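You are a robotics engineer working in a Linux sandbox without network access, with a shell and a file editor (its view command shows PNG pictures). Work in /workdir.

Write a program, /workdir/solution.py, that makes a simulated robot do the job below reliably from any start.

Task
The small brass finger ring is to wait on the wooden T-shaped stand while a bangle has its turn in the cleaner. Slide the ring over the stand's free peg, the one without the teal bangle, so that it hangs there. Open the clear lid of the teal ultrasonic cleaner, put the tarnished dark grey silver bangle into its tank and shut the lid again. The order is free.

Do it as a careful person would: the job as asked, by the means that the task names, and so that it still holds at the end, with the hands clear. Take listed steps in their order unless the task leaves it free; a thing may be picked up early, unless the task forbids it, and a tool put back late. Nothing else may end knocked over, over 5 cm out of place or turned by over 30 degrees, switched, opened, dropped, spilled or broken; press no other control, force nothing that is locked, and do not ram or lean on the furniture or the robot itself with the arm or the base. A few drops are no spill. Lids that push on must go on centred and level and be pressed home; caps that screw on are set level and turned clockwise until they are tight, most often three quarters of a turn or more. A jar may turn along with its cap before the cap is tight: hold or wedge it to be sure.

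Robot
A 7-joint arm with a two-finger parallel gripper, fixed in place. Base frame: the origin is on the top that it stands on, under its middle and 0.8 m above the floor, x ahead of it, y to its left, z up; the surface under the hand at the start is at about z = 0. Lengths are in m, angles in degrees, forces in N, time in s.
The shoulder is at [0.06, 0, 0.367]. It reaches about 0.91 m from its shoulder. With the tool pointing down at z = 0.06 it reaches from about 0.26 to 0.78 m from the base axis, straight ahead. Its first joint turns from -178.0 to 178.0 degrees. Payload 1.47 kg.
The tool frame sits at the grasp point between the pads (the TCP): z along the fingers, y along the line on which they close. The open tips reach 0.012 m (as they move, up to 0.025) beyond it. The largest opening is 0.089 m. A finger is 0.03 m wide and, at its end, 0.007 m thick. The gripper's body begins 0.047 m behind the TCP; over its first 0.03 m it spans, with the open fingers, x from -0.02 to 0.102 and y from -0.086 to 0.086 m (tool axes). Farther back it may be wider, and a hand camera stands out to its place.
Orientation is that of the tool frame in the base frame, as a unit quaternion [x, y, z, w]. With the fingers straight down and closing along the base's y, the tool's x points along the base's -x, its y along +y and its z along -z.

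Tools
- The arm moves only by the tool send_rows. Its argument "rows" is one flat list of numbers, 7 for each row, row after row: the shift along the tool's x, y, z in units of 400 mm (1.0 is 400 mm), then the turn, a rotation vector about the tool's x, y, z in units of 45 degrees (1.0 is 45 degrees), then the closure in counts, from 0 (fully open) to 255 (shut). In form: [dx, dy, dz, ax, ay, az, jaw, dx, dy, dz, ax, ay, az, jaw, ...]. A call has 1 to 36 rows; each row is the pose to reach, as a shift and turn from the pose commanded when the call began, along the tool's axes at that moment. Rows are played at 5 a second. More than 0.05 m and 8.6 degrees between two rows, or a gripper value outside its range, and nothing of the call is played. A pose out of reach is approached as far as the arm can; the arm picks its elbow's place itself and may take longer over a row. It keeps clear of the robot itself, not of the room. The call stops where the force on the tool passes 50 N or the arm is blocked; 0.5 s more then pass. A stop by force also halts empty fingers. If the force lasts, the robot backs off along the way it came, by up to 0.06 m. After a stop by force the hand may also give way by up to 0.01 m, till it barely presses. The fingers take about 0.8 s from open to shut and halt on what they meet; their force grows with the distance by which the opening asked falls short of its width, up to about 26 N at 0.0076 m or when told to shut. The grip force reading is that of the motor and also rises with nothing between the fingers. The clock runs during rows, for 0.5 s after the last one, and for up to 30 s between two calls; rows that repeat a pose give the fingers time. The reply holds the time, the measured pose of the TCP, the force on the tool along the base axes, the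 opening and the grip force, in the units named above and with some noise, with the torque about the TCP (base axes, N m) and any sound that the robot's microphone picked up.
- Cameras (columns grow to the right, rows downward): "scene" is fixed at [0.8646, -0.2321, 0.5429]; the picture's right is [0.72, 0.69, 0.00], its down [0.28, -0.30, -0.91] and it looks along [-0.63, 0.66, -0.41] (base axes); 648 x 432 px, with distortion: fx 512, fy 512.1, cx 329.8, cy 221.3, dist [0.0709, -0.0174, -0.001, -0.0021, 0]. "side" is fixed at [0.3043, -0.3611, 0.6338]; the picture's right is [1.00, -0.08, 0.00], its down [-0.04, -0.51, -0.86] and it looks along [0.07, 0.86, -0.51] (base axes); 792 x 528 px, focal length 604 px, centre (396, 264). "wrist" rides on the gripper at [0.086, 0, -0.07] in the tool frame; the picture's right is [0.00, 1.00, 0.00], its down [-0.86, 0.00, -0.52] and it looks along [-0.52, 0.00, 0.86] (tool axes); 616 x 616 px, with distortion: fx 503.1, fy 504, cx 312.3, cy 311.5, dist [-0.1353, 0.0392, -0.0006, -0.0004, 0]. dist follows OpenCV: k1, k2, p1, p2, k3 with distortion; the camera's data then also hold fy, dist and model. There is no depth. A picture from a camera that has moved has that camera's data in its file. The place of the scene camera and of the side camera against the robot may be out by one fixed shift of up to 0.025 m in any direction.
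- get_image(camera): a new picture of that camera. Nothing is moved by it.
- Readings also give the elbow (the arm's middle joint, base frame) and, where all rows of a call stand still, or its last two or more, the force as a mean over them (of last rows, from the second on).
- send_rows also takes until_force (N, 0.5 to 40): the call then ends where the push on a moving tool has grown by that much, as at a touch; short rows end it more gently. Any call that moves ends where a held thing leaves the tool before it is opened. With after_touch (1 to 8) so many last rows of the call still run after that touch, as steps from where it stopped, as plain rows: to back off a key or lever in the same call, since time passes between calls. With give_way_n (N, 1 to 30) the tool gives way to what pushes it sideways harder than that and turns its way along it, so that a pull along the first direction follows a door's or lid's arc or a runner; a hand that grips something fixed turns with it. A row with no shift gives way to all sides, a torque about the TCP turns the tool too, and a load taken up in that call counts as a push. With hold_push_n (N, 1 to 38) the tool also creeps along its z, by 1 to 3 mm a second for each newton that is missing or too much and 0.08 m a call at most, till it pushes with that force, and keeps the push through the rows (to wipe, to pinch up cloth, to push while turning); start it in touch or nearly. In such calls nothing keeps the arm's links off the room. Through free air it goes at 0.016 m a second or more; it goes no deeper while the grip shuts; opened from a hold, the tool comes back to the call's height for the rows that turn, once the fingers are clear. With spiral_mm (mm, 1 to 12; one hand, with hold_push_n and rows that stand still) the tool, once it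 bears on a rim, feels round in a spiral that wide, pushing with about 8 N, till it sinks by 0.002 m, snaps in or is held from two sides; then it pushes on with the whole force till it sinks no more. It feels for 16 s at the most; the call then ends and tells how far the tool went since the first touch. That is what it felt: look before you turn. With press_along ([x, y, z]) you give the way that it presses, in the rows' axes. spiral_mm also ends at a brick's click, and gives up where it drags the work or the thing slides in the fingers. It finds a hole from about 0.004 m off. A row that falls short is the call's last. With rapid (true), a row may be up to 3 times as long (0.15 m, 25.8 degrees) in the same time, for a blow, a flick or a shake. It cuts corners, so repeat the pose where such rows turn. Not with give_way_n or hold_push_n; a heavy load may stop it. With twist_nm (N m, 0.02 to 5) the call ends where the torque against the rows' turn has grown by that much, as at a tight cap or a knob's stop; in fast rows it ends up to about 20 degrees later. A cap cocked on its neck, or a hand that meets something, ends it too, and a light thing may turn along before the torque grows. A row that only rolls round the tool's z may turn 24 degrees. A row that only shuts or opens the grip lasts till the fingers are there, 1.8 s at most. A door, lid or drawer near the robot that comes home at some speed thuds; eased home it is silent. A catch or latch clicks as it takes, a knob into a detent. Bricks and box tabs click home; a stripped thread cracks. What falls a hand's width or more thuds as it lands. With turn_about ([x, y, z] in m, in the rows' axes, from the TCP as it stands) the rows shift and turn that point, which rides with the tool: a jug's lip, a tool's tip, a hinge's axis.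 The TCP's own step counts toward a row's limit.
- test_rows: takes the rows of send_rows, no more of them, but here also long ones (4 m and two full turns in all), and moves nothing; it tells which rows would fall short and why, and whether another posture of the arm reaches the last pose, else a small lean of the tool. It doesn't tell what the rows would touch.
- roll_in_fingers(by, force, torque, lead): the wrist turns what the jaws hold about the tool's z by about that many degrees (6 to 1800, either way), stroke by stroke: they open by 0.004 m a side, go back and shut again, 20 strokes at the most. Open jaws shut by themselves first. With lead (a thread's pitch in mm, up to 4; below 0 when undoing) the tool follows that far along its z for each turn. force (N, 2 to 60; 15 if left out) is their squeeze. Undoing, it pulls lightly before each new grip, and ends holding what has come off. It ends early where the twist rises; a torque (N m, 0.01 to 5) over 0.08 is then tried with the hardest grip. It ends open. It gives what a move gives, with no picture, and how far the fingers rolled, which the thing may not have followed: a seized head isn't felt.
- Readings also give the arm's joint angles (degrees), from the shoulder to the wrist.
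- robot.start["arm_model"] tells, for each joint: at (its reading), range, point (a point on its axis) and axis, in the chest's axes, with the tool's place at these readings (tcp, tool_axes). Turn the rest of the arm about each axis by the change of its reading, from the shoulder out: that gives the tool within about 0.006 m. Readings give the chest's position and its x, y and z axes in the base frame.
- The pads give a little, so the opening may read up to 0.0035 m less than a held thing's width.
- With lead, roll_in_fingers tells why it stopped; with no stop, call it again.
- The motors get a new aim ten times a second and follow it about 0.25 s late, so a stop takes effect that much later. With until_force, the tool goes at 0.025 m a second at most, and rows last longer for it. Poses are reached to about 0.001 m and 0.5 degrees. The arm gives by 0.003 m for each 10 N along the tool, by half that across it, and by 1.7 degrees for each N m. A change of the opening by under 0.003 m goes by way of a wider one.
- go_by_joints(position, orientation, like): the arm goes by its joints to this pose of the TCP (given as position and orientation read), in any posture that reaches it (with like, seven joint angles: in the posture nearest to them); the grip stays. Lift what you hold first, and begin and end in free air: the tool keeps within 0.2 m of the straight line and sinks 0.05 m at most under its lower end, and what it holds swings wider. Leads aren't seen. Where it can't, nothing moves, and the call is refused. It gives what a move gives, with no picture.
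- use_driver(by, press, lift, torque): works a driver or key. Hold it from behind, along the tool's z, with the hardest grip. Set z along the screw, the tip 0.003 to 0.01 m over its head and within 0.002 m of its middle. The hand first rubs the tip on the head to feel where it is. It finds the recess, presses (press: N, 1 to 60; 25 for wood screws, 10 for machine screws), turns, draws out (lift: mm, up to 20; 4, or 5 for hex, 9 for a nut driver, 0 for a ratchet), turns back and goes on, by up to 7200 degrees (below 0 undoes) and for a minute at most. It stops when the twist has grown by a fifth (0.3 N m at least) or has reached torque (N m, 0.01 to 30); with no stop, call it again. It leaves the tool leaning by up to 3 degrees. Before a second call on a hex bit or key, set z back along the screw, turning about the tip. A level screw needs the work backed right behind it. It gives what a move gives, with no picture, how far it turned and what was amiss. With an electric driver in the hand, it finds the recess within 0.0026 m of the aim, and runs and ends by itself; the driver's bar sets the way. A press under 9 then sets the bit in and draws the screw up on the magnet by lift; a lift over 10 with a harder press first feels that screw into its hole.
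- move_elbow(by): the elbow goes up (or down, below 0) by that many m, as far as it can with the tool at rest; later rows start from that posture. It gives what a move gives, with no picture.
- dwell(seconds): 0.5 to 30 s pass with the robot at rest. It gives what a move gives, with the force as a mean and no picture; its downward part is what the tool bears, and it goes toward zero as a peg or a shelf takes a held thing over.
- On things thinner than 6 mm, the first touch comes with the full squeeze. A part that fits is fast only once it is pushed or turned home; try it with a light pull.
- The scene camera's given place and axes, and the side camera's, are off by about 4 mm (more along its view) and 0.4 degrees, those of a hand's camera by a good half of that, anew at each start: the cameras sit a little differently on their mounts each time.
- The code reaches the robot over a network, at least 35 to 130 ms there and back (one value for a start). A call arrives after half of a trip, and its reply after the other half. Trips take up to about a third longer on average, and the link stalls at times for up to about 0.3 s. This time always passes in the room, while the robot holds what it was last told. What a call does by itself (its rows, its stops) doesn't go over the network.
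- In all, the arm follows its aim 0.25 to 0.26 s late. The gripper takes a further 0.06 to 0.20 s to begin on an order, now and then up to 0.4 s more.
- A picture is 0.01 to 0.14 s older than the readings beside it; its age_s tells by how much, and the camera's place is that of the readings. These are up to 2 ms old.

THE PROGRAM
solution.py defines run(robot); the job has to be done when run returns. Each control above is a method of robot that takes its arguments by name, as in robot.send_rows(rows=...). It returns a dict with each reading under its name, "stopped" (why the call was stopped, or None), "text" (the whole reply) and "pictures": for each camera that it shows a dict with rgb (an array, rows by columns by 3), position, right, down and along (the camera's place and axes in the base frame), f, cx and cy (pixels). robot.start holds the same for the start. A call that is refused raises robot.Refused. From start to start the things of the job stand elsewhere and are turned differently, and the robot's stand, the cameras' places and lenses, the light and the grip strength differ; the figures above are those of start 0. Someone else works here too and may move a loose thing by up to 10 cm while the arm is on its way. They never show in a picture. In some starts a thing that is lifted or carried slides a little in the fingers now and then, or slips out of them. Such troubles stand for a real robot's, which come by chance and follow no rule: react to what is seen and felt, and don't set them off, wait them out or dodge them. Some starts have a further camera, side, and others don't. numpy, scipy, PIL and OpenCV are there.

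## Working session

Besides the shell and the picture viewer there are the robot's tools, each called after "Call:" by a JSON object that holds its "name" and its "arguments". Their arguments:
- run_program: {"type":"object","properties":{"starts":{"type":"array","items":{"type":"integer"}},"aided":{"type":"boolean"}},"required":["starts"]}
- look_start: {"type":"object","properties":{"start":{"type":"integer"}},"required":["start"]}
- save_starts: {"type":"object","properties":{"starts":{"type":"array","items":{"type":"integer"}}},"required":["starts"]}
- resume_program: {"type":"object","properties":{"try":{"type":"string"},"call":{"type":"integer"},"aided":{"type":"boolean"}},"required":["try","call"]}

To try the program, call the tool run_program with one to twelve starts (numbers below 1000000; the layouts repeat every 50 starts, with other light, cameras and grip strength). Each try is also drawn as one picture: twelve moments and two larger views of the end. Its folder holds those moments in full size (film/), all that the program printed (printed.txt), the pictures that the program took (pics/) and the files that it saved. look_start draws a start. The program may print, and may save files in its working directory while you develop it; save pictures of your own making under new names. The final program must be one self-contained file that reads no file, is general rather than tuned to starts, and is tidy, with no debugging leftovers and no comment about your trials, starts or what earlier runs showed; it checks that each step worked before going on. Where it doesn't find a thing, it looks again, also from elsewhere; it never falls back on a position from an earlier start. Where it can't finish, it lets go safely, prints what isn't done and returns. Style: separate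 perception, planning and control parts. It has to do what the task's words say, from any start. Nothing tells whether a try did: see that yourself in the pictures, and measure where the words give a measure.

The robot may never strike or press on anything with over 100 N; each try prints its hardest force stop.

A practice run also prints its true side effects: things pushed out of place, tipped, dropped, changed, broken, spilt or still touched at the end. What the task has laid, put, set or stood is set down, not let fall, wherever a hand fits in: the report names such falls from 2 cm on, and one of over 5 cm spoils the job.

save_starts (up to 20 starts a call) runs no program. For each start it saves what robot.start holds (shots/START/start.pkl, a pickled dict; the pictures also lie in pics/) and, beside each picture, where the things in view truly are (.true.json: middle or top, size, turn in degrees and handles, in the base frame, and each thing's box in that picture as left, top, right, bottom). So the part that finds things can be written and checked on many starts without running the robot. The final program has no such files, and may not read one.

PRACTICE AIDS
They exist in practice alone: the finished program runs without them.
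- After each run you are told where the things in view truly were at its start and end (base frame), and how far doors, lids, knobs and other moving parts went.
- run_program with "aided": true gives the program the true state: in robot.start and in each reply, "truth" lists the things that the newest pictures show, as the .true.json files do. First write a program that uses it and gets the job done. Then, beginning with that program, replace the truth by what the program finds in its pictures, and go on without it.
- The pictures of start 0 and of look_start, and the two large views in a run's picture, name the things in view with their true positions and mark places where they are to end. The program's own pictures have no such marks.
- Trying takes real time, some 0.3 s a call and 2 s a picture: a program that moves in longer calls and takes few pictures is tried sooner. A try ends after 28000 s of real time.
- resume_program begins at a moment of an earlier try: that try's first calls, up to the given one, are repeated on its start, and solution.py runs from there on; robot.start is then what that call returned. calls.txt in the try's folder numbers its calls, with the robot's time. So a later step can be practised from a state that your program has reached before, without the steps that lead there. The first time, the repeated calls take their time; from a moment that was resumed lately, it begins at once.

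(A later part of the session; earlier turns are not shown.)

```bash
cd /workdir && cat src/5_task.py
```

```text
# ---------------------------------------------------------------------------------- task

Step = collections.namedtuple('Step', 'hoop action check name')


class Job:
    """The steps of the job. A step raises Trouble where it cannot go on."""

    def __init__(self, robot):
        self.robot, self.arm, self.world = robot, Arm(robot), World()
        self.kinematics = Kinematics(robot.start)
        self.mount = inverse(self.arm.pose) @ camera_pose(robot.start['pictures']['wrist'])
        self.planner = Planner(self.kinematics, self.world, self.mount)
        self.held = None
        self.failed_grasps = []
        self.overviews, self.views = [], collections.deque(maxlen=20)

    # Getting about and looking

    def look(self):
        picture = self.arm.picture()
        self.views.append(View(picture, self.arm.pose, self.mount, self.arm.gap))
        return self.views[-1]

    def get_clear(self):
        """Leaves any tight place and rises above everything low on the bench."""
        arm = self.arm
        arm.back_out()
        if lowest(arm.aim, arm.span) < TRAVEL_HEIGHT - 0.02:
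            arm.move(at_height(arm.aim, arm.span, TRAVEL_HEIGHT), step=0.03)

    def travel(self, options):
        """Goes to the first of the (pose, posture) options that has a clear route which the robot accepts."""
        self.get_clear()
        for stride, (pose, posture) in itertools.product((60, 100, 35), options):
            route = self.planner.route(self.arm.posture, posture, self.arm.span, stride)
            if route is None:
                continue
            print('    travel', fmt(pose), posture.round(), 'legs', len(route))  # DEV
            try:
                for via in route[:-1]:
                    self.arm.swing(self.kinematics.tool_pose(via), via)
                return self.arm.swing(pose, posture)
            except self.robot.Refused:
                continue
        raise Trouble('there is no clear way to where the hand has to go')

    def go_to(self, *choices):
        """Goes to the best of some (pose, penalty) choices."""
        self.travel(self.planner.ranked(choices, self.arm.posture, self.arm.span))

    def go_above(self, pose, gap):
        """Goes to where the hand can come down along the tool to a pose."""
        postures = self.planner.descent(pose, gap) or []
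        self.travel([(drawn_back(pose, gap, TRAVEL_HEIGHT), posture) for posture in postures[1:]])

    def free_hand(self):
        """Gets clear and, unless they hold something, opens the fingers out of the camera's way."""
        self.get_clear()
        if self.held is None and self.arm.opening < WIDE_OPEN:
            self.arm.grip(WIDE_OPEN)

    def look_at(self, target, distance, direction=(0, 0, 1), unlike=None):
        self.free_hand()
        self.go_to(*self.planner.viewpoints(target, distance, direction, unlike))
        return self.look()

    def survey(self):
        """Yields one high view of the bench after another."""
        for pose in self.planner.survey_poses(self.arm.pose):
            self.free_hand()
            if self.guarded(self.go_to, (pose, 0)) is not False:
                yield self.look()

    def calibrate(self):
        """Finds how the camera sits on the hand."""
        for _ in self.survey():
            mount, support = calibrate_mount(self.views.pop(), self.mount)
            print('mount', fmt(inverse(self.mount) @ mount), support)  # DEV
            if support > 0.55:
                self.mount = self.planner.mount = mount
                return
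        raise Trouble('the fingers do not show in the hand camera')

    def find_fixtures(self):
        """Looks over the bench until cleaner and stand are found, noting hoops on the way."""
        views = []
        for view in self.survey():
            views.append(view)
            for hoop, sightings in self.world.sightings.items():
                sightings.extend(hoops_on_table(view, hoop, view.pose[:2, 3], 0.45))
            if len(views) > 1:
                cleaner, stand = find_cleaner(views), find_stand(views)
                if cleaner is not None and stand is not None:
                    self.world.cleaner, self.world.stand, self.overviews = cleaner, stand, views
                    return
        raise Trouble('the cleaner or the stand is not in sight')

    def look_at_cleaner(self, slant=0.3):
        """A near view of the cleaner, by which its pose is brought up to date."""
        for _ in range(2):
            cleaner = self.world.cleaner
            view = self.look_at(apply(cleaner, [0, -0.1 * slant, 0.1]), 0.24, cleaner[:3, :3] @ [0, -slant, 1])
            fit = refit_cleaner([view], cleaner)
            print('  cleaner', fmt(fit.pose), 'support %.2f' % fit.support, fit.count)  # DEV
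            if fit.support > 0.55:
                self.world.cleaner = fit.pose
                return view
            self.find_fixtures()
        raise Trouble('the cleaner does not show clearly')

    def look_at_stand(self):
        """A view of both pegs from the front, by which the stand's pose is brought up to date."""
        for _ in range(2):
            self.free_hand()
            self.go_to((at_stand(self.world.stand, 0, -0.13, 0.26, roll=-90), 0))
            view = self.look()
            fit = refit_stand([view], self.world.stand)
            print('  stand', fmt(fit.pose), 'support %.2f' % fit.support, fit.count)  # DEV
            if fit.support > 0.55:
                self.world.stand, self.world.free_peg = fit.pose, free_peg(view, fit.pose)
                return view
            self.find_fixtures()
        raise Trouble('the stand does not show clearly')

    # Taking and setting down

    def leads(self, hoop):
        """Where to look for a hoop: where it was seen, where high views show it, and round about."""
        sightings = self.world.sightings[hoop][:3]
        yield from sightings
        for view in self.survey():
            yield from hoops_on_table(view, hoop, view.pose[:2, 3], 0.45)
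        for last in sightings[:1]:
            yield from (shift(*0.15 * spoke) @ last for spoke in circle(6))

    def inspect(self, hoop, lead):
        """Two near views of a spot from different sides, and the hoop's place if they show it."""
        above = self.look_at(lead[:3, 3], 0.3)
        spot = next(iter(hoops_lying(above, hoop, lead[:3, 3], self.world)), lead)[:3, 3]
        aside = self.look_at(spot, 0.3, self.world.cleaner[:3, :3] @ [0, -0.5, 1], unlike=above)
        return [above, aside], place_of([above, aside], hoop, spot, self.world)

    def locate(self, hoop):
        """The hoop's place, confirmed from close by, and the free space round it."""
        for lead in self.leads(hoop):
            views, place = self.guarded(self.inspect, hoop, lead) or (None, None)
            if place is not None:
                self.world.sightings[hoop] = [place]
                return place, FreeSpace(views, hoop, place)
        raise Trouble(f'the {hoop.name} is not in sight')

    def grasp(self, hoop, place, grasp):
        """Comes down on the hoop, looking again on the way, closes on it and lifts it a little."""
        arm = self.arm
        self.go_above(tool_at(place, grasp), grasp.opening)
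        arm.grip(grasp.opening)
        arm.mark()
        for back in (0.05, 0.01):
            if arm.feel(tool_at(place, grasp) @ shift(z=-back), force=5):
                raise Trouble(f'the hand met something above the {hoop.name}')
            place = place_again(self.look(), hoop, place)
        pose = tool_at(place, grasp)
        arm.trim(pose @ shift(z=-0.01))
        growth = fingertip(grasp.width) - fingertip(grasp.opening)
        arm.feel(pose @ shift(z=growth + 0.004), force=3, step=0.002)
        print('    touch', (1000 * (inverse(pose) @ arm.pose)[:3, 3]).round(1), 'growth %.4f' % growth)  # DEV
        if (arm.pose - pose @ shift(z=growth))[2, 3] > 0.0026:
            raise Trouble(f'the fingertips landed on something beside the {hoop.name}')
        if growth > 0.0015:
            arm.move(arm.pose @ shift(z=0.0012 - growth))
        arm.grip(max(grasp.width - SQUEEZE, 0))
        print('    gripped', arm.gap, arm.squeeze, (1000 * (inverse(pose) @ arm.pose)[:3, 3]).round(1))  # DEV
        if not self.holds(grasp, slack=0.0017):
            arm.grip(grasp.opening)
            raise Trouble(f'the fingers missed the {hoop.name}')
        self.held = hoop, grasp._replace(hold=shift(z=-(inverse(pose) @ arm.pose)[2, 3]) @ grasp.hold)
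        arm.move(drawn_back(pose, grasp.width, CARRY_HEIGHT), step=0.01)
        arm.trail.clear()
        self.check_hold()

    def holds(self, grasp, slack=0.003):
        return abs(self.arm.gap - grasp.width) < slack and self.arm.squeeze > 3

    def check_hold(self):
        """Notes a hoop that has left the fingers as lying under them."""
        if self.held is not None and not self.holds(self.held[1]):
            hoop, self.held = self.held[0], None
            self.world.sightings[hoop] = [shift(*apply(self.arm.pose, [0, 0, 0.04])[:2])]
            raise Trouble(f'the {hoop.name} slipped out of the fingers')

    def carry_beneath(self, pose):
        """Takes a hoop that is held low to beneath a pose, if a way over bare table is known; tells whether it is."""
        arm, (hoop, grasp) = self.arm, self.held
        low = lowest(arm.aim, grasp.width) < TRAVEL_HEIGHT - 0.03
        space = FreeSpace([*self.overviews, *self.views], hoop, self.world.sightings[hoop][0])
        path = low and self.planner.low_path(arm.aim, arm.posture, pose, hoop, grasp, space)
        if path:
            arm.move(*path, step=0.04)
        return bool(path)

    def lower_and_release(self):
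        """Goes straight down until the held hoop or the fingertips rest on something, and opens the fingers."""
        arm, (hoop, grasp) = self.arm, self.held
        arm.back_out()
        arm.mark()
        arm.feel(at_height(arm.aim, grasp.width, -0.008), force=3)
        arm.grip(grasp.opening)
        self.held = None
        self.world.sightings[hoop] = [shift(*(arm.pose @ grasp.hold)[:3, 3])]

    def lay_down(self):
        """Sets the held hoop down on a bare place that is easy to reach.

        A leaning hold is too unsure for a high way round: with no low way, the hoop is set down on the spot.
        """
        arm, (hoop, grasp) = self.arm, self.held
        arm.back_out()
        spots = self.planner.handy_spots(hoop, grasp, arm.aim, FreeSpace([*self.overviews, *self.views]))
        if not any(map(self.carry_beneath, spots)) and grasp.lean == 0:
            self.go_to(*[(at_height(pose, grasp.width, TRAVEL_HEIGHT), rank) for rank, pose in enumerate(spots)])
            arm.move(at_height(arm.aim, grasp.width, CARRY_HEIGHT))
        self.lower_and_release()

    def drag_out(self, hoop, place, pose, slide):
        """Sets a fingertip into a hoop that is hard to grasp, and draws it towards the open."""
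        arm = self.arm
        arm.grip(0)
        self.go_above(pose, 0)
        arm.mark()
        if arm.feel(pose @ shift(z=-0.012), force=4):
            raise Trouble(f'the hand met something above the {hoop.name}')
        arm.trim(pose @ shift(z=-0.012))
        arm.feel(shift(z=0.003) @ pose, shift(z=-0.004) @ pose, force=2, step=0.002)
        print('    drag touch', (1000 * (arm.pose - pose)[:3, 3]).round(1))  # DEV
        arm.trail.append(shift(z=0.006) @ arm.pose @ shift(z=-0.012))
        arm.feel(shift(*slide) @ arm.pose, force=8)
        arm.move(shift(z=0.01) @ arm.pose, step=0.004)
        self.world.sightings[hoop] = [shift(*slide) @ place]

    def pick(self, hoop, goal):
        """Ends with the hoop held level across its middle, and gives where it lay. An awkward one is first moved."""
        for attempt in range(7):
            place, space = self.locate(hoop)
            grasp = self.planner.grasp(hoop, place, goal, space, self.failed_grasps)
            unsure = grasp is None or (hoop is RING and grasp.lean and attempt < 4 and self.planner.is_cramped(place))
            drag = unsure and self.planner.drag(hoop, place, space)
            if drag:
                self.drag_out(hoop, place, *drag)
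                continue
            if grasp is None:
                raise Trouble(f'the {hoop.name} lies where the hand cannot get at it')
            try:
                self.grasp(hoop, place, grasp)
            finally:
                if self.held is None:
                    self.failed_grasps.append((place, grasp))
            if grasp.square:
                return place
            self.lay_down()
        raise Trouble(f'the {hoop.name} cannot be taken level')

    def fetch(self, hoop, goal):
        """Takes the hoop to beneath a place or, where it cannot be carried low, to above it."""
        for first in (True, False):
            place = self.pick(hoop, goal)
            pose = goal @ inverse(self.held[1].hold)
            if self.carry_beneath(pose):
                return
            if not (first and self.planner.is_cramped(place)):
                break
            self.lay_down()  # in the open, the hand can take it the way round that suits the goal
        self.go_to((at_height(pose, self.held[1].width, TRAVEL_HEIGHT), 0))

    # The lid

    def swing_lid(self, end):
        """Cages the lid's tab between the fingers and leads it to an angle."""
        arm, world = self.arm, self.world
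        swing, start = self.planner.lid_swing(), world.lid
        self.free_hand()
        arm.grip(swing.OPENING)
        self.go_to((swing.clear_of(start), 0))
        arm.mark()
        arm.move(swing.at(start, 0.04))
        arm.trim(swing.at(start, 0.04))
        arm.mark()
        if arm.feel(swing.at(start), force=6):
            raise Trouble('the fingers met something beside the tab')
        arm.trim(swing.at(start))
        arm.grip(swing.CAGE)
        try:
            arm.move(*swing.arc(start, end))
            if end > start:
                arm.grip(0)
                if arm.gap < 0.002:
                    raise Trouble('the tab has not come along')
        finally:
            world.lid = swing.angle_of(arm.pose)
            print('    lid at %.1f' % world.lid, arm.posture, (1000 * (arm.pose - arm.aim)[:3, 3]).round(1))  # DEV
            arm.trail = [swing.clear_of(world.lid), swing.at(world.lid, 0.04)]
            arm.grip(swing.OPENING)

    def open_lid(self):
        self.look_at_cleaner()
        self.swing_lid(LID_OPEN)

    def shut_lid(self):
        self.swing_lid(0)

    def lid_is_shut(self):
        shut = lid_is_shut(self.look_at_cleaner(), self.world.cleaner)
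        if shut:
            self.world.lid = 0.0
        return shut

    def lid_is_open(self):
        return not self.lid_is_shut() and self.world.lid > LID_OPEN - 6

    # The bangle

    def load_bangle(self):
        """Takes the bangle over the front rim and sets it on the tank's floor."""
        arm, cleaner = self.arm, self.world.cleaner
        floor, before = TANK_FLOOR + BANGLE.wire, at_cleaner(cleaner, 0, -0.145, OVER_RIM)
        self.fetch(BANGLE, before)
        *way, on_floor = [at_cleaner(cleaner, 0, y, z) @ inverse(self.held[1].hold)
                          for y, z in ((-0.12, OVER_RIM), (0, OVER_RIM), (0, floor + 0.015), (0, floor))]
        arm.move(*way, step=0.03)
        arm.feel(shift(z=-0.008) @ on_floor, force=4)
        print('    tank touch %.4f' % (arm.pose - on_floor)[2, 3])  # DEV
        self.check_hold()
        if (arm.pose - on_floor)[2, 3] > 0.012:
            raise Trouble('the bangle did not reach the floor of the tank')
        arm.grip(0.076)
        self.held = None

    def tip_bangle_over(self, top):
        """Pushes the top of a bangle that leans out of the tank inwards, so that it lies down."""
        height = RIM + 0.0015 + fingertip(0)
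        start, end = [at_cleaner(self.world.cleaner, top[0], top[1] + step, height) for step in (-0.025, 0.025)]
        self.arm.grip(0)
        self.go_above(start, 0)
        self.arm.feel(start, end, force=5)

    def bangle_is_loaded(self):
        """Whether the bangle shows in the tank and out of the lid's way, if need be after tipping it over."""
        for _ in range(3):
            top = bangle_in_tank(self.look_at_cleaner(slant=0), self.world.cleaner)
            if top is None or top[2] < RIM + 0.001:
                return top is not None
            self.tip_bangle_over(top)
        return False

    # The ring

    def take_ring_deeply(self):
        """Takes the ring and rests it on the tank's rim, for a deeper hold than the table allows."""
        arm, cleaner = self.arm, self.world.cleaner
        side = np.sign(apply(inverse(cleaner), self.world.stand[:3, 3])[0])
        x, y, z = RIM_SPOT + [0, 0, RING.wire]
        before, *way, rest = [at_cleaner(cleaner, side * (x + out), y - ahead, height) for out, ahead, height in
                              ((0.075, 0.028, OVER_RIM), (0.04, 0.005, OVER_RIM), (0, 0, OVER_RIM - 0.004), (0, 0, z))]
        self.fetch(RING, before)
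        grasp = self.held[1]
        *way, resting = [pose @ inverse(grasp.hold) for pose in (*way, rest)]
        self.guarded(arm.move, *way, shift(z=0.0015) @ resting, step=0.025)
        if separation(arm.pose, resting)[0] > 0.008:
            raise Trouble('the ring has not got to the rim')
        arm.feel(shift(z=-0.004 * self.holds(grasp)) @ resting, force=2, step=0.003)
        print('    rim touch', (1000 * (arm.pose - resting)[:3, 3]).round(1), arm.gap, arm.squeeze)  # DEV
        arm.grip(RING.width + 0.004)
        arm.feel(*[rest @ shift(z=depth - fingertip(RING.width)) for depth in (0, DEEP_HOLD)], force=4)
        arm.grip(RING.width - SQUEEZE)
        self.held = RING, grasp._replace(hold=shift(*apply(inverse(arm.pose), rest[:3, 3])))
        arm.move(at_height(arm.aim, RING.width, OVER_RIM), step=0.01)
        self.check_hold()

    def thread_ring(self, front):
        """Leads the held ring along the free peg; tells whether it then shows round the peg."""
        arm, world, peg = self.arm, self.world, self.world.free_peg
        near = self.look()
        fit, hold = refit_stand([front, near], world.stand), self.ring_in_hand(near)
        print('  stand', fmt(fit.pose), 'tip', (apply(fit.pose, PEG[2] + [peg, 0, 0]) * 1000).round(1), 'support %.2f' % fit.support, fit.count)  # DEV
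        if fit.support < 0.55:
            raise Trouble('the stand is no longer where it was seen')
        world.stand = fit.pose
        for y, z in THREADING:
            pose = at_stand(world.stand, peg, y, z) @ shift(*-hold)
            arm.mark()
            arm.move(pose, step=max(0.003, separation(arm.aim, pose)[0] / 4))
            arm.trim(pose, 0.0015)
        view = self.look()
        fit = refit_stand([view], world.stand)
        x, y, z = apply(inverse(fit.pose) @ view.tool, self.ring_in_hand(view)) - [peg, 0, PEG[0, 2]]
        print('  ring on peg', (np.array([x, y, z]) * 1000).round(1), 'support %.2f' % fit.support, fit.count)  # DEV
        return fit.support > 0.4 and np.hypot(x, z) < RING.radius - RING.wire and y > PEG[1, 1]

    def ring_in_hand(self, view):
        """The middle of the held ring in the tool frame."""
        self.check_hold()
        hold = held_pose(view, RING, self.held[1].hold)
        if hold is None:
            raise Trouble('the ring does not show between the fingers')
        return hold[:3, 3]

    def hang_ring(self):
        """Takes the ring to the free peg and lets go of it once it shows round the peg."""
        arm, world = self.arm, self.world
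        front = self.look_at_stand()
        self.take_ring_deeply()
        before = at_stand(world.stand, world.free_peg, -0.085, 0.228) @ inverse(self.held[1].hold)
        if self.planner.is_straight(arm.aim, before, arm.posture, arm.span):
            arm.move(before)
        else:
            self.go_to((before, 0))
        for _ in range(3):
            if self.guarded(self.thread_ring, front):
                arm.grip(RING.width + 0.008)
                self.held = None
                return
            arm.back_out()
            self.check_hold()
            if self.held is None:
                break
        raise Trouble('the ring has not gone over the peg')

    def ring_hangs(self):
        return ring_on_peg(self.look_at_stand(), self.world.stand, self.world.free_peg)

    # The whole job

    def guarded(self, action, *arguments, **options):
        """Gives an action's result, or False after reporting its trouble."""
        try:
            return action(*arguments, **options)
        except (Trouble, self.robot.Refused, np.linalg.LinAlgError, cv2.error) as trouble:
            print(f'{action.__name__}: {trouble}')
            return False

    def empty_hand(self):
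        """Sets down whatever is still in the fingers; tells whether they are empty."""
        for way in (self.lay_down, self.lay_down, self.lower_and_release):
            self.guarded(self.check_hold)
            if self.held is not None:
                self.guarded(way)
        return self.held is None

    def achieve(self, action, check, tries):
        """Repeats an action, each time from an empty hand, until its check confirms the result."""
        print('==', action.__name__)  # DEV
        for _ in range(tries):
            if self.empty_hand():
                self.guarded(action)
            if self.empty_hand() and self.guarded(check):
                return True
        return False

    def get_bearings(self):
        self.calibrate()
        self.find_fixtures()

    def knows_bench(self):
        return self.world.cleaner is not None

    def place_hoops(self, steps):
        """Opens the lid, does the steps for the hoops and shuts the lid; gives the steps that failed."""
        if self.achieve(self.open_lid, self.lid_is_open, 3):
            steps = [step for step in steps if not self.achieve(step.action, step.check, 8)]
        if self.world.lid != 0:
            self.achieve(self.shut_lid, self.lid_is_shut, 3)
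        return steps

    def perform(self):
        """Does the job and gives the names of what is left undone."""
        steps = [Step(RING, self.hang_ring, self.ring_hangs, 'hanging the ring on the stand'),
                 Step(BANGLE, self.load_bangle, self.bangle_is_loaded, 'putting the bangle into the tank')]
        if self.achieve(self.get_bearings, self.knows_bench, 2):
            steps = self.place_hoops(steps)
            for step in steps:  # with the lid shut, the hand gets at more places: move the hoop into the open
                self.guarded(self.pick, step.hoop, self.arm.aim)
                self.empty_hand()
            if steps:
                steps = self.place_hoops(steps)
        self.guarded(self.free_hand)
        return [step.name for step in steps] + (['shutting the lid'] if self.world.lid != 0 else [])


def run(robot):
    undone = Job(robot).perform()
    print('Not done: ' + ', '.join(undone) if undone else 'The job is done.')
```

```bash
cd /workdir && cat src/3_planning.py
```

```text
# ------------------------------------------------------------------------------ planning

TRAVEL_HEIGHT = 0.14
CARRY_HEIGHT = 0.035
SQUEEZE = 0.004
DEEP_HOLD = 0.014
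OVER_RIM = 0.107
# The way of the ring's middle along a peg, as y and z on the stand.
THREADING = [(-0.046, 0.2215), (-0.0375, 0.218), (-0.0292, 0.213), (-0.014, 0.212), (-0.014, 0.2095)]


class Kinematics:
    """The arm's joint chain. Postures are seven joint angles in degrees."""

    EASY = np.array([0, 20, 0, 110, 0, 50, 0.])
    STIFFNESS = np.array([0, 0.2, 2, 0.2, 0.3, 0.05, 0.05])
    MARGINS = np.array([[30, 20, 30, 45, 30, 100, 30], [30, 20, 30, 10, 30, 20, 30]])

    def __init__(self, start):
        model = start['arm_model']
        chest = rigid(start['chest position'], np.transpose(start['chest axes']))
        self.known = np.array(model['at'])
        self.low, self.high = np.transpose(model['range'])
        self.points = apply(chest, model['point'])
        self.axes = unit(np.array(model['axis']) @ chest[:3, :3].T)
        self.tool = chest @ rigid(model['tcp'], np.transpose(model['tool_axes']))
        self.shoulder, elbow, wrist = self.points[[0, 3, 5]]
        sideways, self.hand_length = np.split(apply(inverse(self.tool), wrist), [2])
        self.span = sum(map(np.linalg.norm, (elbow - self.shoulder, wrist - elbow, sideways)))

    def chain(self, posture):
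        """The joints' points and axes and the tool's pose."""
        moved, points, axes = np.eye(4), [], []
        for point, axis, angle in zip(self.points, self.axes, np.radians(posture - self.known)):
            points.append(apply(moved, point))
            axes.append(moved[:3, :3] @ axis)
            rotation = cv2.Rodrigues(axis * angle)[0]
            moved = moved @ rigid(point - rotation @ point, rotation)
        return np.array(points), np.array(axes), moved @ self.tool

    def tool_pose(self, posture):
        return self.chain(posture)[2]

    def wrist_angle(self, pose):
        """About where the last joint stands in a pose that points down."""
        return wrap(heading(pose[:3, 3] - self.shoulder) - heading(pose[:, 0]))

    def _crowding(self, posture):
        return posture - np.clip(posture, self.low + self.MARGINS[0], self.high - self.MARGINS[1])

    def strain(self, posture):
        """How awkward a posture is: far from the easy one or near the joints' limits."""
        return (self.STIFFNESS @ (posture - self.EASY) ** 2 + 20 * np.sum(self._crowding(posture) ** 2)) / 1e4

    def refine(self, pose, posture):
        """The least strained posture near the given one that reaches the pose, or None."""
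        for _ in range(40):
            points, axes, tool = self.chain(posture)
            error = np.r_[pose[:3, 3] - tool[:3, 3], 0.3 * cv2.Rodrigues(pose[:3, :3] @ tool[:3, :3].T)[0].ravel()]
            jacobian = np.c_[np.cross(axes, tool[:3, 3] - points), 0.3 * axes].T * np.radians(1)
            crowding = self._crowding(posture)
            pull = self.STIFFNESS * (posture - self.EASY) + 20 * crowding
            give = self.STIFFNESS + 20 * (crowding != 0) + 0.5
            weight = 1e9
            step = np.linalg.solve(weight * jacobian.T @ jacobian + np.diag(give), weight * jacobian.T @ error - pull)
            posture = np.clip(posture + step / max(1, abs(step).max() / 20), self.low + 1, self.high - 1)
            if abs(step).max() < 0.5:
                break
        distance, angle = separation(self.tool_pose(posture), pose)
        return posture if distance < 0.003 and angle < 0.6 else None

    def follow(self, poses, posture):
        """The postures that lead on from one through some poses, or None."""
        postures = []
        for pose in poses:
            posture = None if posture is None else self.refine(pose, posture)
            postures.append(posture)
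        return None if posture is None else postures

    def solve(self, pose):
        """The least strained posture that reaches the pose, or None."""
        if np.linalg.norm(pose[:3, 3] + pose[:3, 2] * self.hand_length - self.shoulder) > self.span - 0.006:
            return None
        bearing = heading(pose[:3, 3] - self.shoulder)
        found = []
        for forearm in (0, -70, 70):
            seed = self.EASY + [bearing, 0, 0, 0, forearm, 0, 0]
            roll = inverse(self.tool_pose(seed)) @ pose
            seed[6] = np.clip(heading([roll[0, 0] + roll[1, 1], roll[1, 0] - roll[0, 1]]), -160, 160)
            found.append(self.refine(pose, seed))
        return min((posture for posture in found if posture is not None), key=self.strain, default=None)


class World:
    """What is known of the bench."""

    def __init__(self):
        self.cleaner = self.stand = self.free_peg = None
        self.lid = 0.0
        self.sightings = {RING: [], BANGLE: []}

    def distance(self, points):
        """Signed distance of points from the known obstacles."""
        if self.cleaner is None:
            return np.ones(points.shape[:-1])
        return np.min([cleaner_distance(apply(inverse(self.cleaner), points)),
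                       lid_distance(apply(inverse(self.cleaner @ lid_turn(self.lid)), points)),
                       stand_distance(apply(inverse(self.stand), points), self.free_peg)], 0)


# hold: the hoop's pose in the tool frame; yaw: the tool's turn about the hoop's axis;
# square: whether the hoop is held level, across its middle.
Grasp = collections.namedtuple('Grasp', 'hold yaw lean opening width square')


def tool_at(place, grasp):
    """The tool's pose for a grasp on a hoop that lies at a place."""
    return place @ turn('z', grasp.yaw) @ DOWN @ inverse(grasp.hold)


def grasps_on(hoop):
    """All grasps worth trying: across the hoop or on the bangle's wire, upright or leaning."""
    styles = [(0, hoop.width + (0.0085 if hoop is RING else 0.012), hoop.width)]
    if hoop is BANGLE:
        styles += [(side * hoop.radius, 0.018, 2 * hoop.wire) for side in (-1, 1)]
    for offset, opening, width in styles:
        tips = shift(z=fingertip(width))
        holds = [(0, tips @ shift(x)) for x in (0, 0.006, -0.006, 0.011, -0.011)]
        holds += [(side * lean, tips @ shift(-0.015 * side) @ turn('y', -side * lean) @ shift(0.0008 * side))
                  for lean in (8, 15, 22, 30, 40, 50, 58) for side in (1, -1)]
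        for (lean, hold), yaw in itertools.product(holds, range(0, 360, 15)):
            yield Grasp(hold @ shift(0, offset, -hoop.wire), yaw, lean, opening, width, offset == 0 and lean == 0)


@functools.cache
def hooks_in(hoop):
    """Tool poses, over a hoop that lies on the xy plane, with a corner of the shut fingers set to draw it along x.

    The corner fits into the hoop, and its leading side is steep enough not to ride over the wire.
    """
    tip = lattice([-0.015, 0.015, -0.007, 0.007, fingertip(0) - 0.008, fingertip(0)], 0.0005)
    poses = []
    pitches = [side * pitch for pitch in (12, 22, 35, 48, 62) for side in (1, -1)]
    for yaw, roll, pitch in itertools.product(range(0, 360, 30), range(-48, 49, 12), pitches):
        pose = turn('z', yaw) @ turn('x', roll) @ turn('y', pitch) @ DOWN
        points = apply(pose, tip)
        x, y, z = points[points[:, 2] < points[:, 2].min() + 0.0025].T
        offset = np.array([hoop.radius - 0.004 - x.max(), -y.mean(), -z.min()])
        overhang = x.max() - x[z < z.min() + 0.0001].max()
        if np.hypot(x + offset[0], y + offset[1]).max() < hoop.radius and overhang < 0.0021:
            poses.append(shift(*offset) @ pose)
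    return np.array(poses)


def lowest(pose, gap):
    """The height of the hand's lowest point."""
    return apply(pose, hand_points(gap))[:, 2].min()


def at_height(pose, gap, height):
    """The pose moved up or down until the hand's lowest point is at a height."""
    return shift(z=height - lowest(pose, gap)) @ pose


def drawn_back(pose, gap, height):
    """The pose drawn back along the tool, by 3 cm at least, until the hand's lowest point is at a height."""
    return pose @ shift(z=min(-0.03, (height - lowest(pose, gap)) / pose[2, 2]))


def lid_turn(angle):
    """The lid's pose in the cleaner's frame at an opening angle."""
    return HINGE @ turn('x', -angle) @ inverse(HINGE)


class LidSwing:
    """Poses in which the fingers cage the lid's tab, in line with the lid."""

    OPENING, CAGE = 0.024, 0.012

    def __init__(self, cleaner, roll, lean):
        self.hinge, self.roll, self.lean = cleaner @ HINGE, roll, lean

    def at(self, angle, back=0.0):
        """The pose at a lid angle, drawn back from the tab by a distance."""
        lean = np.interp(angle, [20, 90], [0, self.lean])
        radius = np.interp(angle, [8, 24], [0.129, 0.118]) + 0.016 * abs(np.sin(np.radians(lean))) + back
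        dip = np.interp(angle, [0, 30], [10, 0])
        return (self.hinge @ turn('x', -angle) @ shift(y=-radius) @ turn('x', -dip) @ turn('z', -lean)
                @ turn('x', -90) @ turn('z', self.roll) @ shift(z=-0.025))

    def clear_of(self, angle):
        """A pose in free air before the tab."""
        pose = self.at(angle, 0.06)
        return at_height(pose, self.OPENING, max(TRAVEL_HEIGHT, lowest(pose, self.OPENING)))

    def arc(self, start, end):
        return [self.at(angle) for angle in np.linspace(start, end, int(abs(end - start) / 2) + 2)]

    def angle_of(self, tool):
        """The angle of a lid whose tab lies between the fingers."""
        _, y, z = apply(inverse(self.hinge) @ tool, [0, 0, 0.025])
        return heading([-y, z])


def at_stand(stand, x, y, z, roll=90):
    """A pose that faces the stand, pitched down so as to suit both a peg's shaft and its raised end."""
    return stand @ shift(x, y, z) @ turn('x', -110) @ turn('z', roll)


def at_cleaner(cleaner, x, y, z):
    """A pose that points down, with the camera away from the open lid."""
    return cleaner @ shift(x, y, z) @ turn('z', -90) @ DOWN


def cheapest_way(toll, start, end):
    """The cells of the cheapest way between two cells of a map of tolls."""
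    toll = np.pad(toll[1:-1, 1:-1], 1, constant_values=np.inf)
    steps = [step for step in itertools.product((-1, 0, 1), repeat=2) if any(step)]
    cost = np.full(toll.shape, np.inf)
    cost[end] = 0
    for _ in range(2 * len(toll)):
        cost = np.min([cost] + [np.roll(cost, step, (0, 1)) + toll * np.hypot(*step) for step in steps], 0)
    way = [start]
    while way[-1] != end:
        onward = [tuple(np.add(way[-1], step)) for step in steps]
        totals = [cost[cell] + toll[way[-1]] * np.hypot(*step) for cell, step in zip(onward, steps)]
        way.append(onward[np.argmin(totals)])
    return way


class Planner:
    """Chooses viewpoints, grasps and routes that the arm reaches and that keep clear."""

    CLUTTER_HEIGHT = 0.1

    def __init__(self, kinematics, world, mount):
        self.kinematics, self.world, self.mount = kinematics, world, mount

    def room(self, points):
        """The least distance of the points from the known obstacles."""
        return self.world.distance(points).min()

    def is_cramped(self, place):
        """Whether a place lies close to the cleaner or the stand."""
        return self.room(place[None, :3, 3]) < 0.06

    def doubt(self, points, space):
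        """How many of the points may meet something unknown on the bench."""
        return space.doubts(points[points[:, 2] < self.CLUTTER_HEIGHT]).sum()

    def forearm_room(self, posture):
        joints = self.kinematics.chain(posture)[0]
        forearm = np.linspace(joints[3], joints[5], 8)[2:]
        return min(self.room(forearm), forearm[:, 2].min() - self.CLUTTER_HEIGHT) - 0.05

    def travel_room(self, posture, gap):
        """The room round hand and forearm, with everything low on the bench counted as taken."""
        hand = apply(self.kinematics.tool_pose(posture), hand_points(gap))
        column = box_distance(hand - self.kinematics.shoulder, [-0.07, 0.07, -0.07, 0.07, -1, 0.07]).min()
        return min(self.room(hand), hand[:, 2].min() - self.CLUTTER_HEIGHT, column, self.forearm_room(posture))

    def route(self, start, end, gap, stride):
        """The postures to go through from one posture to another, at most a stride in degrees apart, or None."""
        def tucked(posture):
            bearing = heading(self.kinematics.tool_pose(posture)[:3, 3] - self.kinematics.shoulder)
            return np.array([bearing, -30, 0, 140, 0, 35, posture[6]])

        def raised(height, *postures):
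            higher = [self.kinematics.refine(shift(z=height) @ self.kinematics.tool_pose(posture), posture)
                      for posture in postures]
            return [posture for posture in higher if posture is not None]

        def divided(path, step):
            return [posture for a, b in zip(path, path[1:])
                    for posture in np.linspace(a, b, int(abs(b - a).max() / step) + 2)[1:]]

        needed = min(0.025, self.travel_room(start, gap) - 0.003, self.travel_room(end, gap) - 0.003)
        for vias in ([], raised(0.05, (start + end) / 2), raised(0.12, (start + end) / 2), raised(0.1, start, end),
                     [tucked(start)], [tucked(end)], [tucked(start), tucked(end)],
                     [*raised(0.1, start), tucked(start), tucked(end), *raised(0.1, end)]):
            if all(self.travel_room(posture, gap) >= needed for posture in divided([start, *vias, end], 5)):
                return divided([start, *vias, end], stride)
        return None

    def is_straight(self, start, end, posture, gap):
        """Whether the hand can go from one pose to another in a straight line."""
        poses = [blend(start, end, share) for share in np.linspace(0, 1, 9)[1:]]
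        hand = np.vstack([apply(pose, hand_points(gap)) for pose in poses])
        print('    straight', self.room(hand))  # DEV
        return self.room(hand) > 0.006 and self.kinematics.follow(poses, posture) is not None

    def ranked(self, choices, posture, gap):
        """Of (pose, penalty) pairs, the clear and reachable (pose, posture) pairs, best first."""
        rated = []
        for pose, penalty in sorted(choices, key=lambda choice: choice[1]):
            goal = self.kinematics.solve(pose) if len(rated) < 12 else None
            if goal is not None and self.travel_room(goal, gap) > 0.02:
                rated.append((penalty + self.kinematics.strain(goal) + abs(goal - posture).max() / 2000, pose, goal))
        return [entry[1:] for entry in sorted(rated, key=lambda entry: entry[0])]

    def camera_on(self, target, distance, yaw, pitch):
        """The tool's pose from which the camera sees a target, pitched from straight down towards yaw."""
        camera = shift(*target) @ turn('z', yaw) @ turn('y', -pitch) @ DOWN @ turn('z', 90) @ shift(z=-distance)
        return camera @ inverse(self.mount)

    def survey_poses(self, tool):
        """High views all over the arm's reach, those nearest to the tool first."""
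        own = heading(tool[:3, 3] - self.kinematics.shoulder)
        for bearing in sorted(range(-75, 76, 30), key=lambda bearing: abs(bearing - np.clip(own, -30, 30) - 1)):
            target = apply(shift(*self.kinematics.shoulder[:2]) @ turn('z', bearing), [0.5, 0, 0])
            yield self.camera_on(target, 0.53, bearing, 9)

    def viewpoints(self, target, distance, direction, unlike=None):
        """Poses that show a target, with penalties for straying from a direction and for a blocked sight.

        Those that see it from much the same side as the view given as unlike are left out.
        """
        yaws = heading(np.subtract(target, self.kinematics.shoulder)) + np.arange(-135, 136, 45)
        for yaw, pitch, extra in itertools.product(yaws, (-35, -18, 0, 18, 35), (0, 0.08)):
            pose = self.camera_on(target, distance + extra, yaw, pitch)
            camera = pose @ self.mount
            if unlike is None or -camera[:3, 2] @ unit(unlike.pose[:3, 3] - target) < np.cos(np.radians(22)):
                blocked = self.room(np.linspace(target, camera[:3, 3], 30)[3:]) < 0.008
                yield pose, np.linalg.norm(camera[:3, 2] + unit(direction)) + 3 * extra + blocked

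    def cheapest_reach(self, choices, space):
        """Of (cost, pose, gap, result) choices, the result of the best one that the hand can come down to, or None."""
        chosen, least = None, np.inf
        for cost, pose, gap, result in sorted(choices, key=lambda choice: choice[0]):
            hand = apply(pose, hand_points(gap))
            if cost < least and self.room(hand[::8] + [0, 0, 0.006]) > 0.004:
                coming_down = [hand - back * pose[:3, 2] for back in (0.02, 0.05, 0.09)]
                room = self.room(np.vstack([hand + [0, 0, 0.006], *coming_down]))
                cost += self.doubt(hand, space) / 30 + 30 * max(0, 0.02 - room) if room > 0.004 else np.inf
                postures = cost < least and self.descent(pose, gap)
                if postures and cost + max(map(self.kinematics.strain, postures)) < least:
                    chosen, least = result, cost + max(map(self.kinematics.strain, postures))
        print('    reach', chosen[1:] if isinstance(chosen, Grasp) else chosen and (fmt(chosen[0]), chosen[1].round(3)), 'cost %.2f' % least)  # DEV
        return chosen

    def grasp(self, hoop, place, goal, space, failed):
        """The grasp that is least likely to disturb anything and needs little turning towards a goal pose, or None."""
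        choices = []
        for grasp in grasps_on(hoop):
            pose = tool_at(place, grasp)
            cost = 50 * abs(grasp.hold[0, 3]) if grasp.square else 1.5 + abs(grasp.lean) / 20
            cost += abs(self.kinematics.wrist_angle(pose) - self.kinematics.wrist_angle(goal)) / 400
            failures = sum(grasp.width == other.width and abs(wrap(2 * (grasp.yaw - other.yaw))) < 50
                           for spot, other in failed if separation(spot, place)[0] < 0.005)
            if failures < 2 and pose[2, 2] < -0.5 and lowest(pose, grasp.opening) > -0.003:
                choices.append((cost + failures, pose, grasp.opening, grasp))
        return self.cheapest_reach(choices, space)

    def drag(self, hoop, place, space):
        """A pose in which the shut fingers hook the hoop, and the shift that draws it towards the open, or None."""
        wire = apply(place, circle(16) * hoop.radius)
        column = place[:3, 3] + np.outer([0.03, 0.08, 0.14, 0.2], [0, 0, 1])
        slides = [slide for slide in np.r_[circle(16) * 0.038, circle(16) * 0.02]
                  if self.room(np.linspace(wire, wire + slide, 4)[1:]) > -0.001]
        slides.sort(key=lambda slide: -np.log(self.world.distance(column + slide).clip(0.002)).sum())
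        for slide in slides[:16:2]:
            floor = shift(*place[:2, 3], wire[:, 2].min() - hoop.wire) @ turn('z', heading(slide))
            choices = [(abs(pose[2, 2] + 0.8), pose, 0, (pose, slide)) for pose in floor @ hooks_in(hoop)
                       if lowest(pose, 0) > -0.003
                       and self.room(apply(pose, hand_points(0)[::4]) + slide + [0, 0, 0.008]) > 0.004]
            chosen = self.cheapest_reach(choices, space)
            if chosen is not None:
                return chosen
        return None

    def descent(self, pose, gap):
        """The postures at the bottom and top of a descent along the tool to a pose, or None."""
        postures = self.kinematics.follow([pose, drawn_back(pose, gap, TRAVEL_HEIGHT)], self.kinematics.solve(pose))
        if postures and self.forearm_room(postures[0]) > 0 and self.travel_room(postures[1], gap) > 0.012:
            return postures
        return None

    def handy_spots(self, hoop, grasp, near, space):
        """Some poses of the tool for laying a held hoop on a bare place nearby that the arm reaches with ease."""
        patch = np.vstack([circle(32) * radius for radius in np.arange(0.005, hoop.width / 2 + 0.035, 0.006)])
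        rated = []
        for step in lattice([-0.3, 0.3, -0.3, 0.3, 0, 0], 0.02):
            spot = shift(*(near[:2, 3] + step[:2]), hoop.wire)
            radius = np.linalg.norm(spot[:2, 3] - self.kinematics.shoulder[:2])
            cost = 20 * space.doubts(apply(spot, patch)).mean() + np.linalg.norm(step)
            cost += 10 * max(0, abs(radius - 0.48) - 0.15) + 30 * max(0, 0.08 - self.room(spot[None, :3, 3]))
            rated.append((cost, spot))
        poses = []
        for _, spot in sorted(rated, key=lambda entry: entry[0])[:80]:
            pose = tool_at(spot, grasp._replace(yaw=heading(near[:, 1]) + 90))
            new = all(separation(pose, other)[0] > 0.05 for other in poses)
            if new and self.room(apply(pose, hand_points(grasp.opening))) > 0.015 and self.descent(pose, grasp.opening):
                poses.append(pose)
        return poses[:5]

    def low_way(self, start, end, load, space):
        """Spots on the table over which a load, given in the tool frame, gets best from one pose to another."""
        outline = np.vstack([apply(pose, load) - pose[:3, 3] * [1, 1, 0]
                             for pose in (start, blend(start, end, 0.5), end)])
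        cell = 0.01
        grid = plane_grid(shift(*(start + end)[:2, 3] / 2), max(0.45, separation(start, end)[0] / 2 + 0.1), cell)
        toll = 1.0 + 100 * (abs(np.linalg.norm((grid - self.kinematics.shoulder)[..., :2], axis=-1) - 0.48) > 0.26)
        for height in (CARRY_HEIGHT, 0.06, 0.085):
            footprint, level = np.zeros((41, 41)), outline[abs(outline[:, 2] - height) < 0.0125, :2]
            columns, rows = np.clip(level / cell + 20.5, 0, 40).astype(int).T
            footprint[rows, columns] = 1
            layer = grid + [0, 0, height]
            taken = 0.1 * space.doubts(layer) + 5.0 * (self.world.distance(layer) < 0.008)
            toll += cv2.filter2D(taken, -1, cv2.dilate(footprint, disc(3)))
        ends = [tuple(np.round((pose[:2, 3] - grid[0, 0, :2]) / cell).astype(int)[::-1]) for pose in (start, end)]
        return np.array([start[:2, 3], *[grid[index][:2] for index in cheapest_way(toll, *ends)[1:-1]], end[:2, 3]])

    def low_path(self, start, posture, end, hoop, grasp, space):
        """Poses that carry a hoop just above the table to beneath an end pose, or None."""
        end = at_height(end, grasp.width, CARRY_HEIGHT)
        load = np.r_[hand_points(grasp.width), apply(grasp.hold, circle(24) * hoop.width / 2)]
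        way = self.low_way(start, end, load, space)
        spin = wrap(heading(end[:, 1]) - heading(start[:, 1]))
        needed = min(0.006, self.room(apply(start, load)) - 0.001)
        for height, detour, turning in itertools.product(
                (CARRY_HEIGHT, 0.06), (0, -360 * np.sign(spin)), ((0.1, 0.9), (0, 0.5), (0.5, 1))):
            shares = np.linspace(0, 1, int(max(len(way) / 3, abs(spin + detour) / 20)) + 2)[1:]
            path = []
            for share, turned in zip(shares, ramp(shares, *turning)):
                pose = turn('z', detour * turned) @ blend(start, end, turned)
                pose[:2, 3] = way[round(share * (len(way) - 1))]
                path.append(at_height(pose, grasp.width, height))
            swept = np.vstack([apply(blend(a, b, share), load)
                               for a, b in zip([start] + path, path) for share in (0.33, 0.67, 1)])
            print('      low', height, detour, turning, len(path), 'room %.3f' % self.room(swept), 'doubt', self.doubt(swept, space))  # DEV
            if self.room(swept) > needed and self.doubt(swept, space) < 150 and self.kinematics.follow(path, posture):
                return path
        return None

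    def lid_swing(self):
        """The way of holding the tab that is easiest on the arm over the lid's whole travel."""
        rated = []
        for roll, lean in itertools.product((0, 180), (0, 15, -15, 25, -25)):
            swing = LidSwing(self.world.cleaner, roll, lean)
            poses = [swing.at(angle) for angle in np.linspace(0, LID_OPEN, 8)]
            poses.append(swing.clear_of(max(LID_OPEN + 1, self.world.lid)))
            postures = self.kinematics.follow(poses, self.kinematics.solve(poses[0]))
            if postures and self.ranked([(poses[-1], 0)], postures[-1], swing.OPENING):
                hand = np.vstack([apply(pose, hand_points(swing.OPENING)) for pose in poses])
                room = stand_distance(apply(inverse(self.world.stand), hand), self.world.free_peg).min()
                strain = np.mean([self.kinematics.strain(posture) for posture in postures])
                if room > 0.01:
                    rated.append((strain + abs(lean) / 1000 + 10 * max(0, 0.04 - room), swing))
        if not rated:
            raise Trouble('the arm cannot follow the lid')
        print('    swings', [(s.roll, s.lean, float(round(c, 3))) for c, s in rated])  # DEV
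        return min(rated, key=lambda entry: entry[0])[1]
```

```bash
cd /workdir && cat src/4_control.py; cat dev/x_drop.py; cat dev/t31.py; cat runs/037_start8/calls.txt | tail -40
```

```text
# ------------------------------------------------------------------------------- control

class Arm:
    """Moves the tool and the fingers and keeps the latest readings."""

    ROW_UNITS = np.r_[[0.4] * 3, [np.radians(45)] * 3]

    def __init__(self, robot):
        self.robot = robot
        self.opening = WIDE_OPEN
        self._read(robot.start)
        self.aim = self.pose
        self.trail = []

    def _read(self, reply):
        self.pose = rigid(reply['position'], Rotation.from_quat(reply['orientation']).as_matrix())
        self.posture = np.array(reply['joint angles'])
        self.gap, self.squeeze = reply['finger_gap'], reply['grip_force']
        return reply['stopped']

    @property
    def span(self):
        """The gap between the fingers, rounded for planning."""
        return round(self.gap, 3)

    def _path(self, poses, step):
        path = [self.aim]
        for pose in poses:
            last = path[-1]
            distance, angle = separation(last, pose)
            count = int(max(distance / step, angle / 7.5)) + 1
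            path += [blend(last, pose, k / count) for k in range(1, count + 1)]
        return path[1:]

    def _play(self, path, **options):
        closure = 255 * (1 - self.opening / WIDE_OPEN)
        for first in range(0, len(path), 36):
            part = path[first:first + 36]
            rows = [np.r_[untwist(inverse(self.aim) @ pose) / self.ROW_UNITS, closure] for pose in part]
            stopped = self._read(self.robot.send_rows(rows=np.ravel(rows).tolist(), **options))
            self.aim = self.pose if stopped else part[-1]
            if stopped:
                return stopped
        return None

    def move(self, *poses, step=0.02, **options):
        """Goes through poses in straight lines, by a step in each row."""
        path = self._path(poses, step)
        stopped = self._play(path + path[-1:] * 2, **options)
        distance, angle = separation(self.pose, poses[-1])
        if stopped or distance > 0.01 or angle > 4:
            self.aim = self.pose
            raise Trouble(stopped or 'the arm fell short of its aim')

    def trim(self, pose, tolerance=0.001):
        """Corrects for the arm's sag until the tool stands at a pose."""
        for _ in range(4):
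            print('      trim', (1000 * (self.pose - pose)[:3, 3]).round(1), round(separation(self.pose, pose)[1], 2))  # DEV
            if separation(self.pose, pose)[0] < tolerance:
                break
            self.aim = self.pose
            self.move(pose, step=0.002)

    def feel(self, *poses, force, step=0.004):
        """Goes slowly through poses until the tool touches something; tells whether it did."""
        return bool(self._play(self._path(poses, step), until_force=force))

    def mark(self):
        """Notes the present pose as part of the way back out of a tight place."""
        self.trail.append(self.aim)

    def back_out(self):
        """Goes back through the marked poses."""
        while self.trail:
            self.move(self.trail[-1], step=np.clip(separation(self.aim, self.trail[-1])[0] / 5, 0.003, 0.02))
            self.trail.pop()

    def grip(self, opening):
        self.opening = opening
        self._play([self.aim] * 3)

    def swing(self, pose, posture):
        """Goes to a pose by the joints."""
        stopped = self._read(self.robot.go_by_joints(
            position=pose[:3, 3].tolist(), orientation=Rotation.from_matrix(pose[:3, :3]).as_quat().tolist(),
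            like=posture.tolist()))
        self.aim = self.pose if stopped else pose
        if stopped:
            raise Trouble(stopped)

    def picture(self):
        """A picture of the hand camera, taken with the arm at rest."""
        self._read(self.robot.dwell(seconds=0.5))
        return self.robot.get_image(camera='wrist')['pictures']['wrist']


_POS = eval(open('/workdir/dev/startpos.txt').read())
_SCN = eval(open('/workdir/dev/scn.txt').read())
def run(robot):
    n = min(_POS, key=lambda k: np.linalg.norm(np.subtract(_POS[k], robot.start['position'])))
    where, x, y, z = _SCN[n]
    job = Job(robot); job.get_bearings(); job.open_lid(); job.look_at_stand()
    arm, w = job.arm, job.world
    job.take_ring_deeply()
    hold = inverse(job.held[1].hold)
    if where == 'stand':
        arm.move(at_stand(w.stand, w.free_peg, -0.085, 0.228) @ hold); arm.mark()
        arm.feel(at_stand(w.stand, x / 1000, y / 1000, z / 1000) @ hold, force=3)
    else:
        arm.move(at_height(arm.aim, 0.024, 0.115)); 
        arm.move(at_cleaner(w.cleaner, x / 1000, y / 1000, 0.13) @ hold)
    arm.grip(0.032)
    print('let go at', fmt(inverse(w.cleaner) @ arm.pose))
    job.guarded(job.check_hold)
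    print('result', job.achieve(job.hang_ring, job.ring_hangs, 3))
from lib import *
L=load('/workdir/runs/'+sys.argv[1])
for k in eval(sys.argv[2]):
    n,kw,o=L['calls'][k-1]
    if isinstance(o,dict) and 'position' in o:
        print(k,n,{a:b for a,b in kw.items() if a not in('rows','position','orientation','like')},len(kw.get('rows',[]))//7,fmt(tool(o)),'F',o['wrist_force'],'T',o['torque'],o['finger_gap'],(o['stopped'] or '')[:60])
102 184.4 s get_image
103 186.7 s send_rows
104 188.1 s send_rows
105 189.9 s send_rows
106 217.2 s send_rows
107 220.0 s send_rows
108 221.3 s send_rows
109 223.5 s send_rows
110 225.3 s send_rows
111 227.1 s send_rows
112 229.7 s go_by_joints
113 230.7 s dwell
114 230.8 s get_image
115 234.6 s go_by_joints
116 236.3 s go_by_joints
117 238.3 s go_by_joints
118 240.0 s go_by_joints
119 241.8 s go_by_joints
120 242.8 s dwell
121 242.9 s get_image
122 245.9 s go_by_joints
123 247.6 s send_rows
124 250.2 s send_rows
125 252.3 s send_rows
126 254.1 s send_rows
127 256.6 s go_by_joints
128 258.5 s go_by_joints
129 260.4 s go_by_joints
130 262.3 s go_by_joints
131 264.2 s go_by_joints
132 265.2 s dwell
133 265.3 s get_image
134 267.7 s go_by_joints
135 269.4 s go_by_joints
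136 271.1 s go_by_joints
137 272.2 s dwell
138 272.3 s get_image
139 276.4 s go_by_joints
140 277.5 s dwell
141 277.6 s get_image
```

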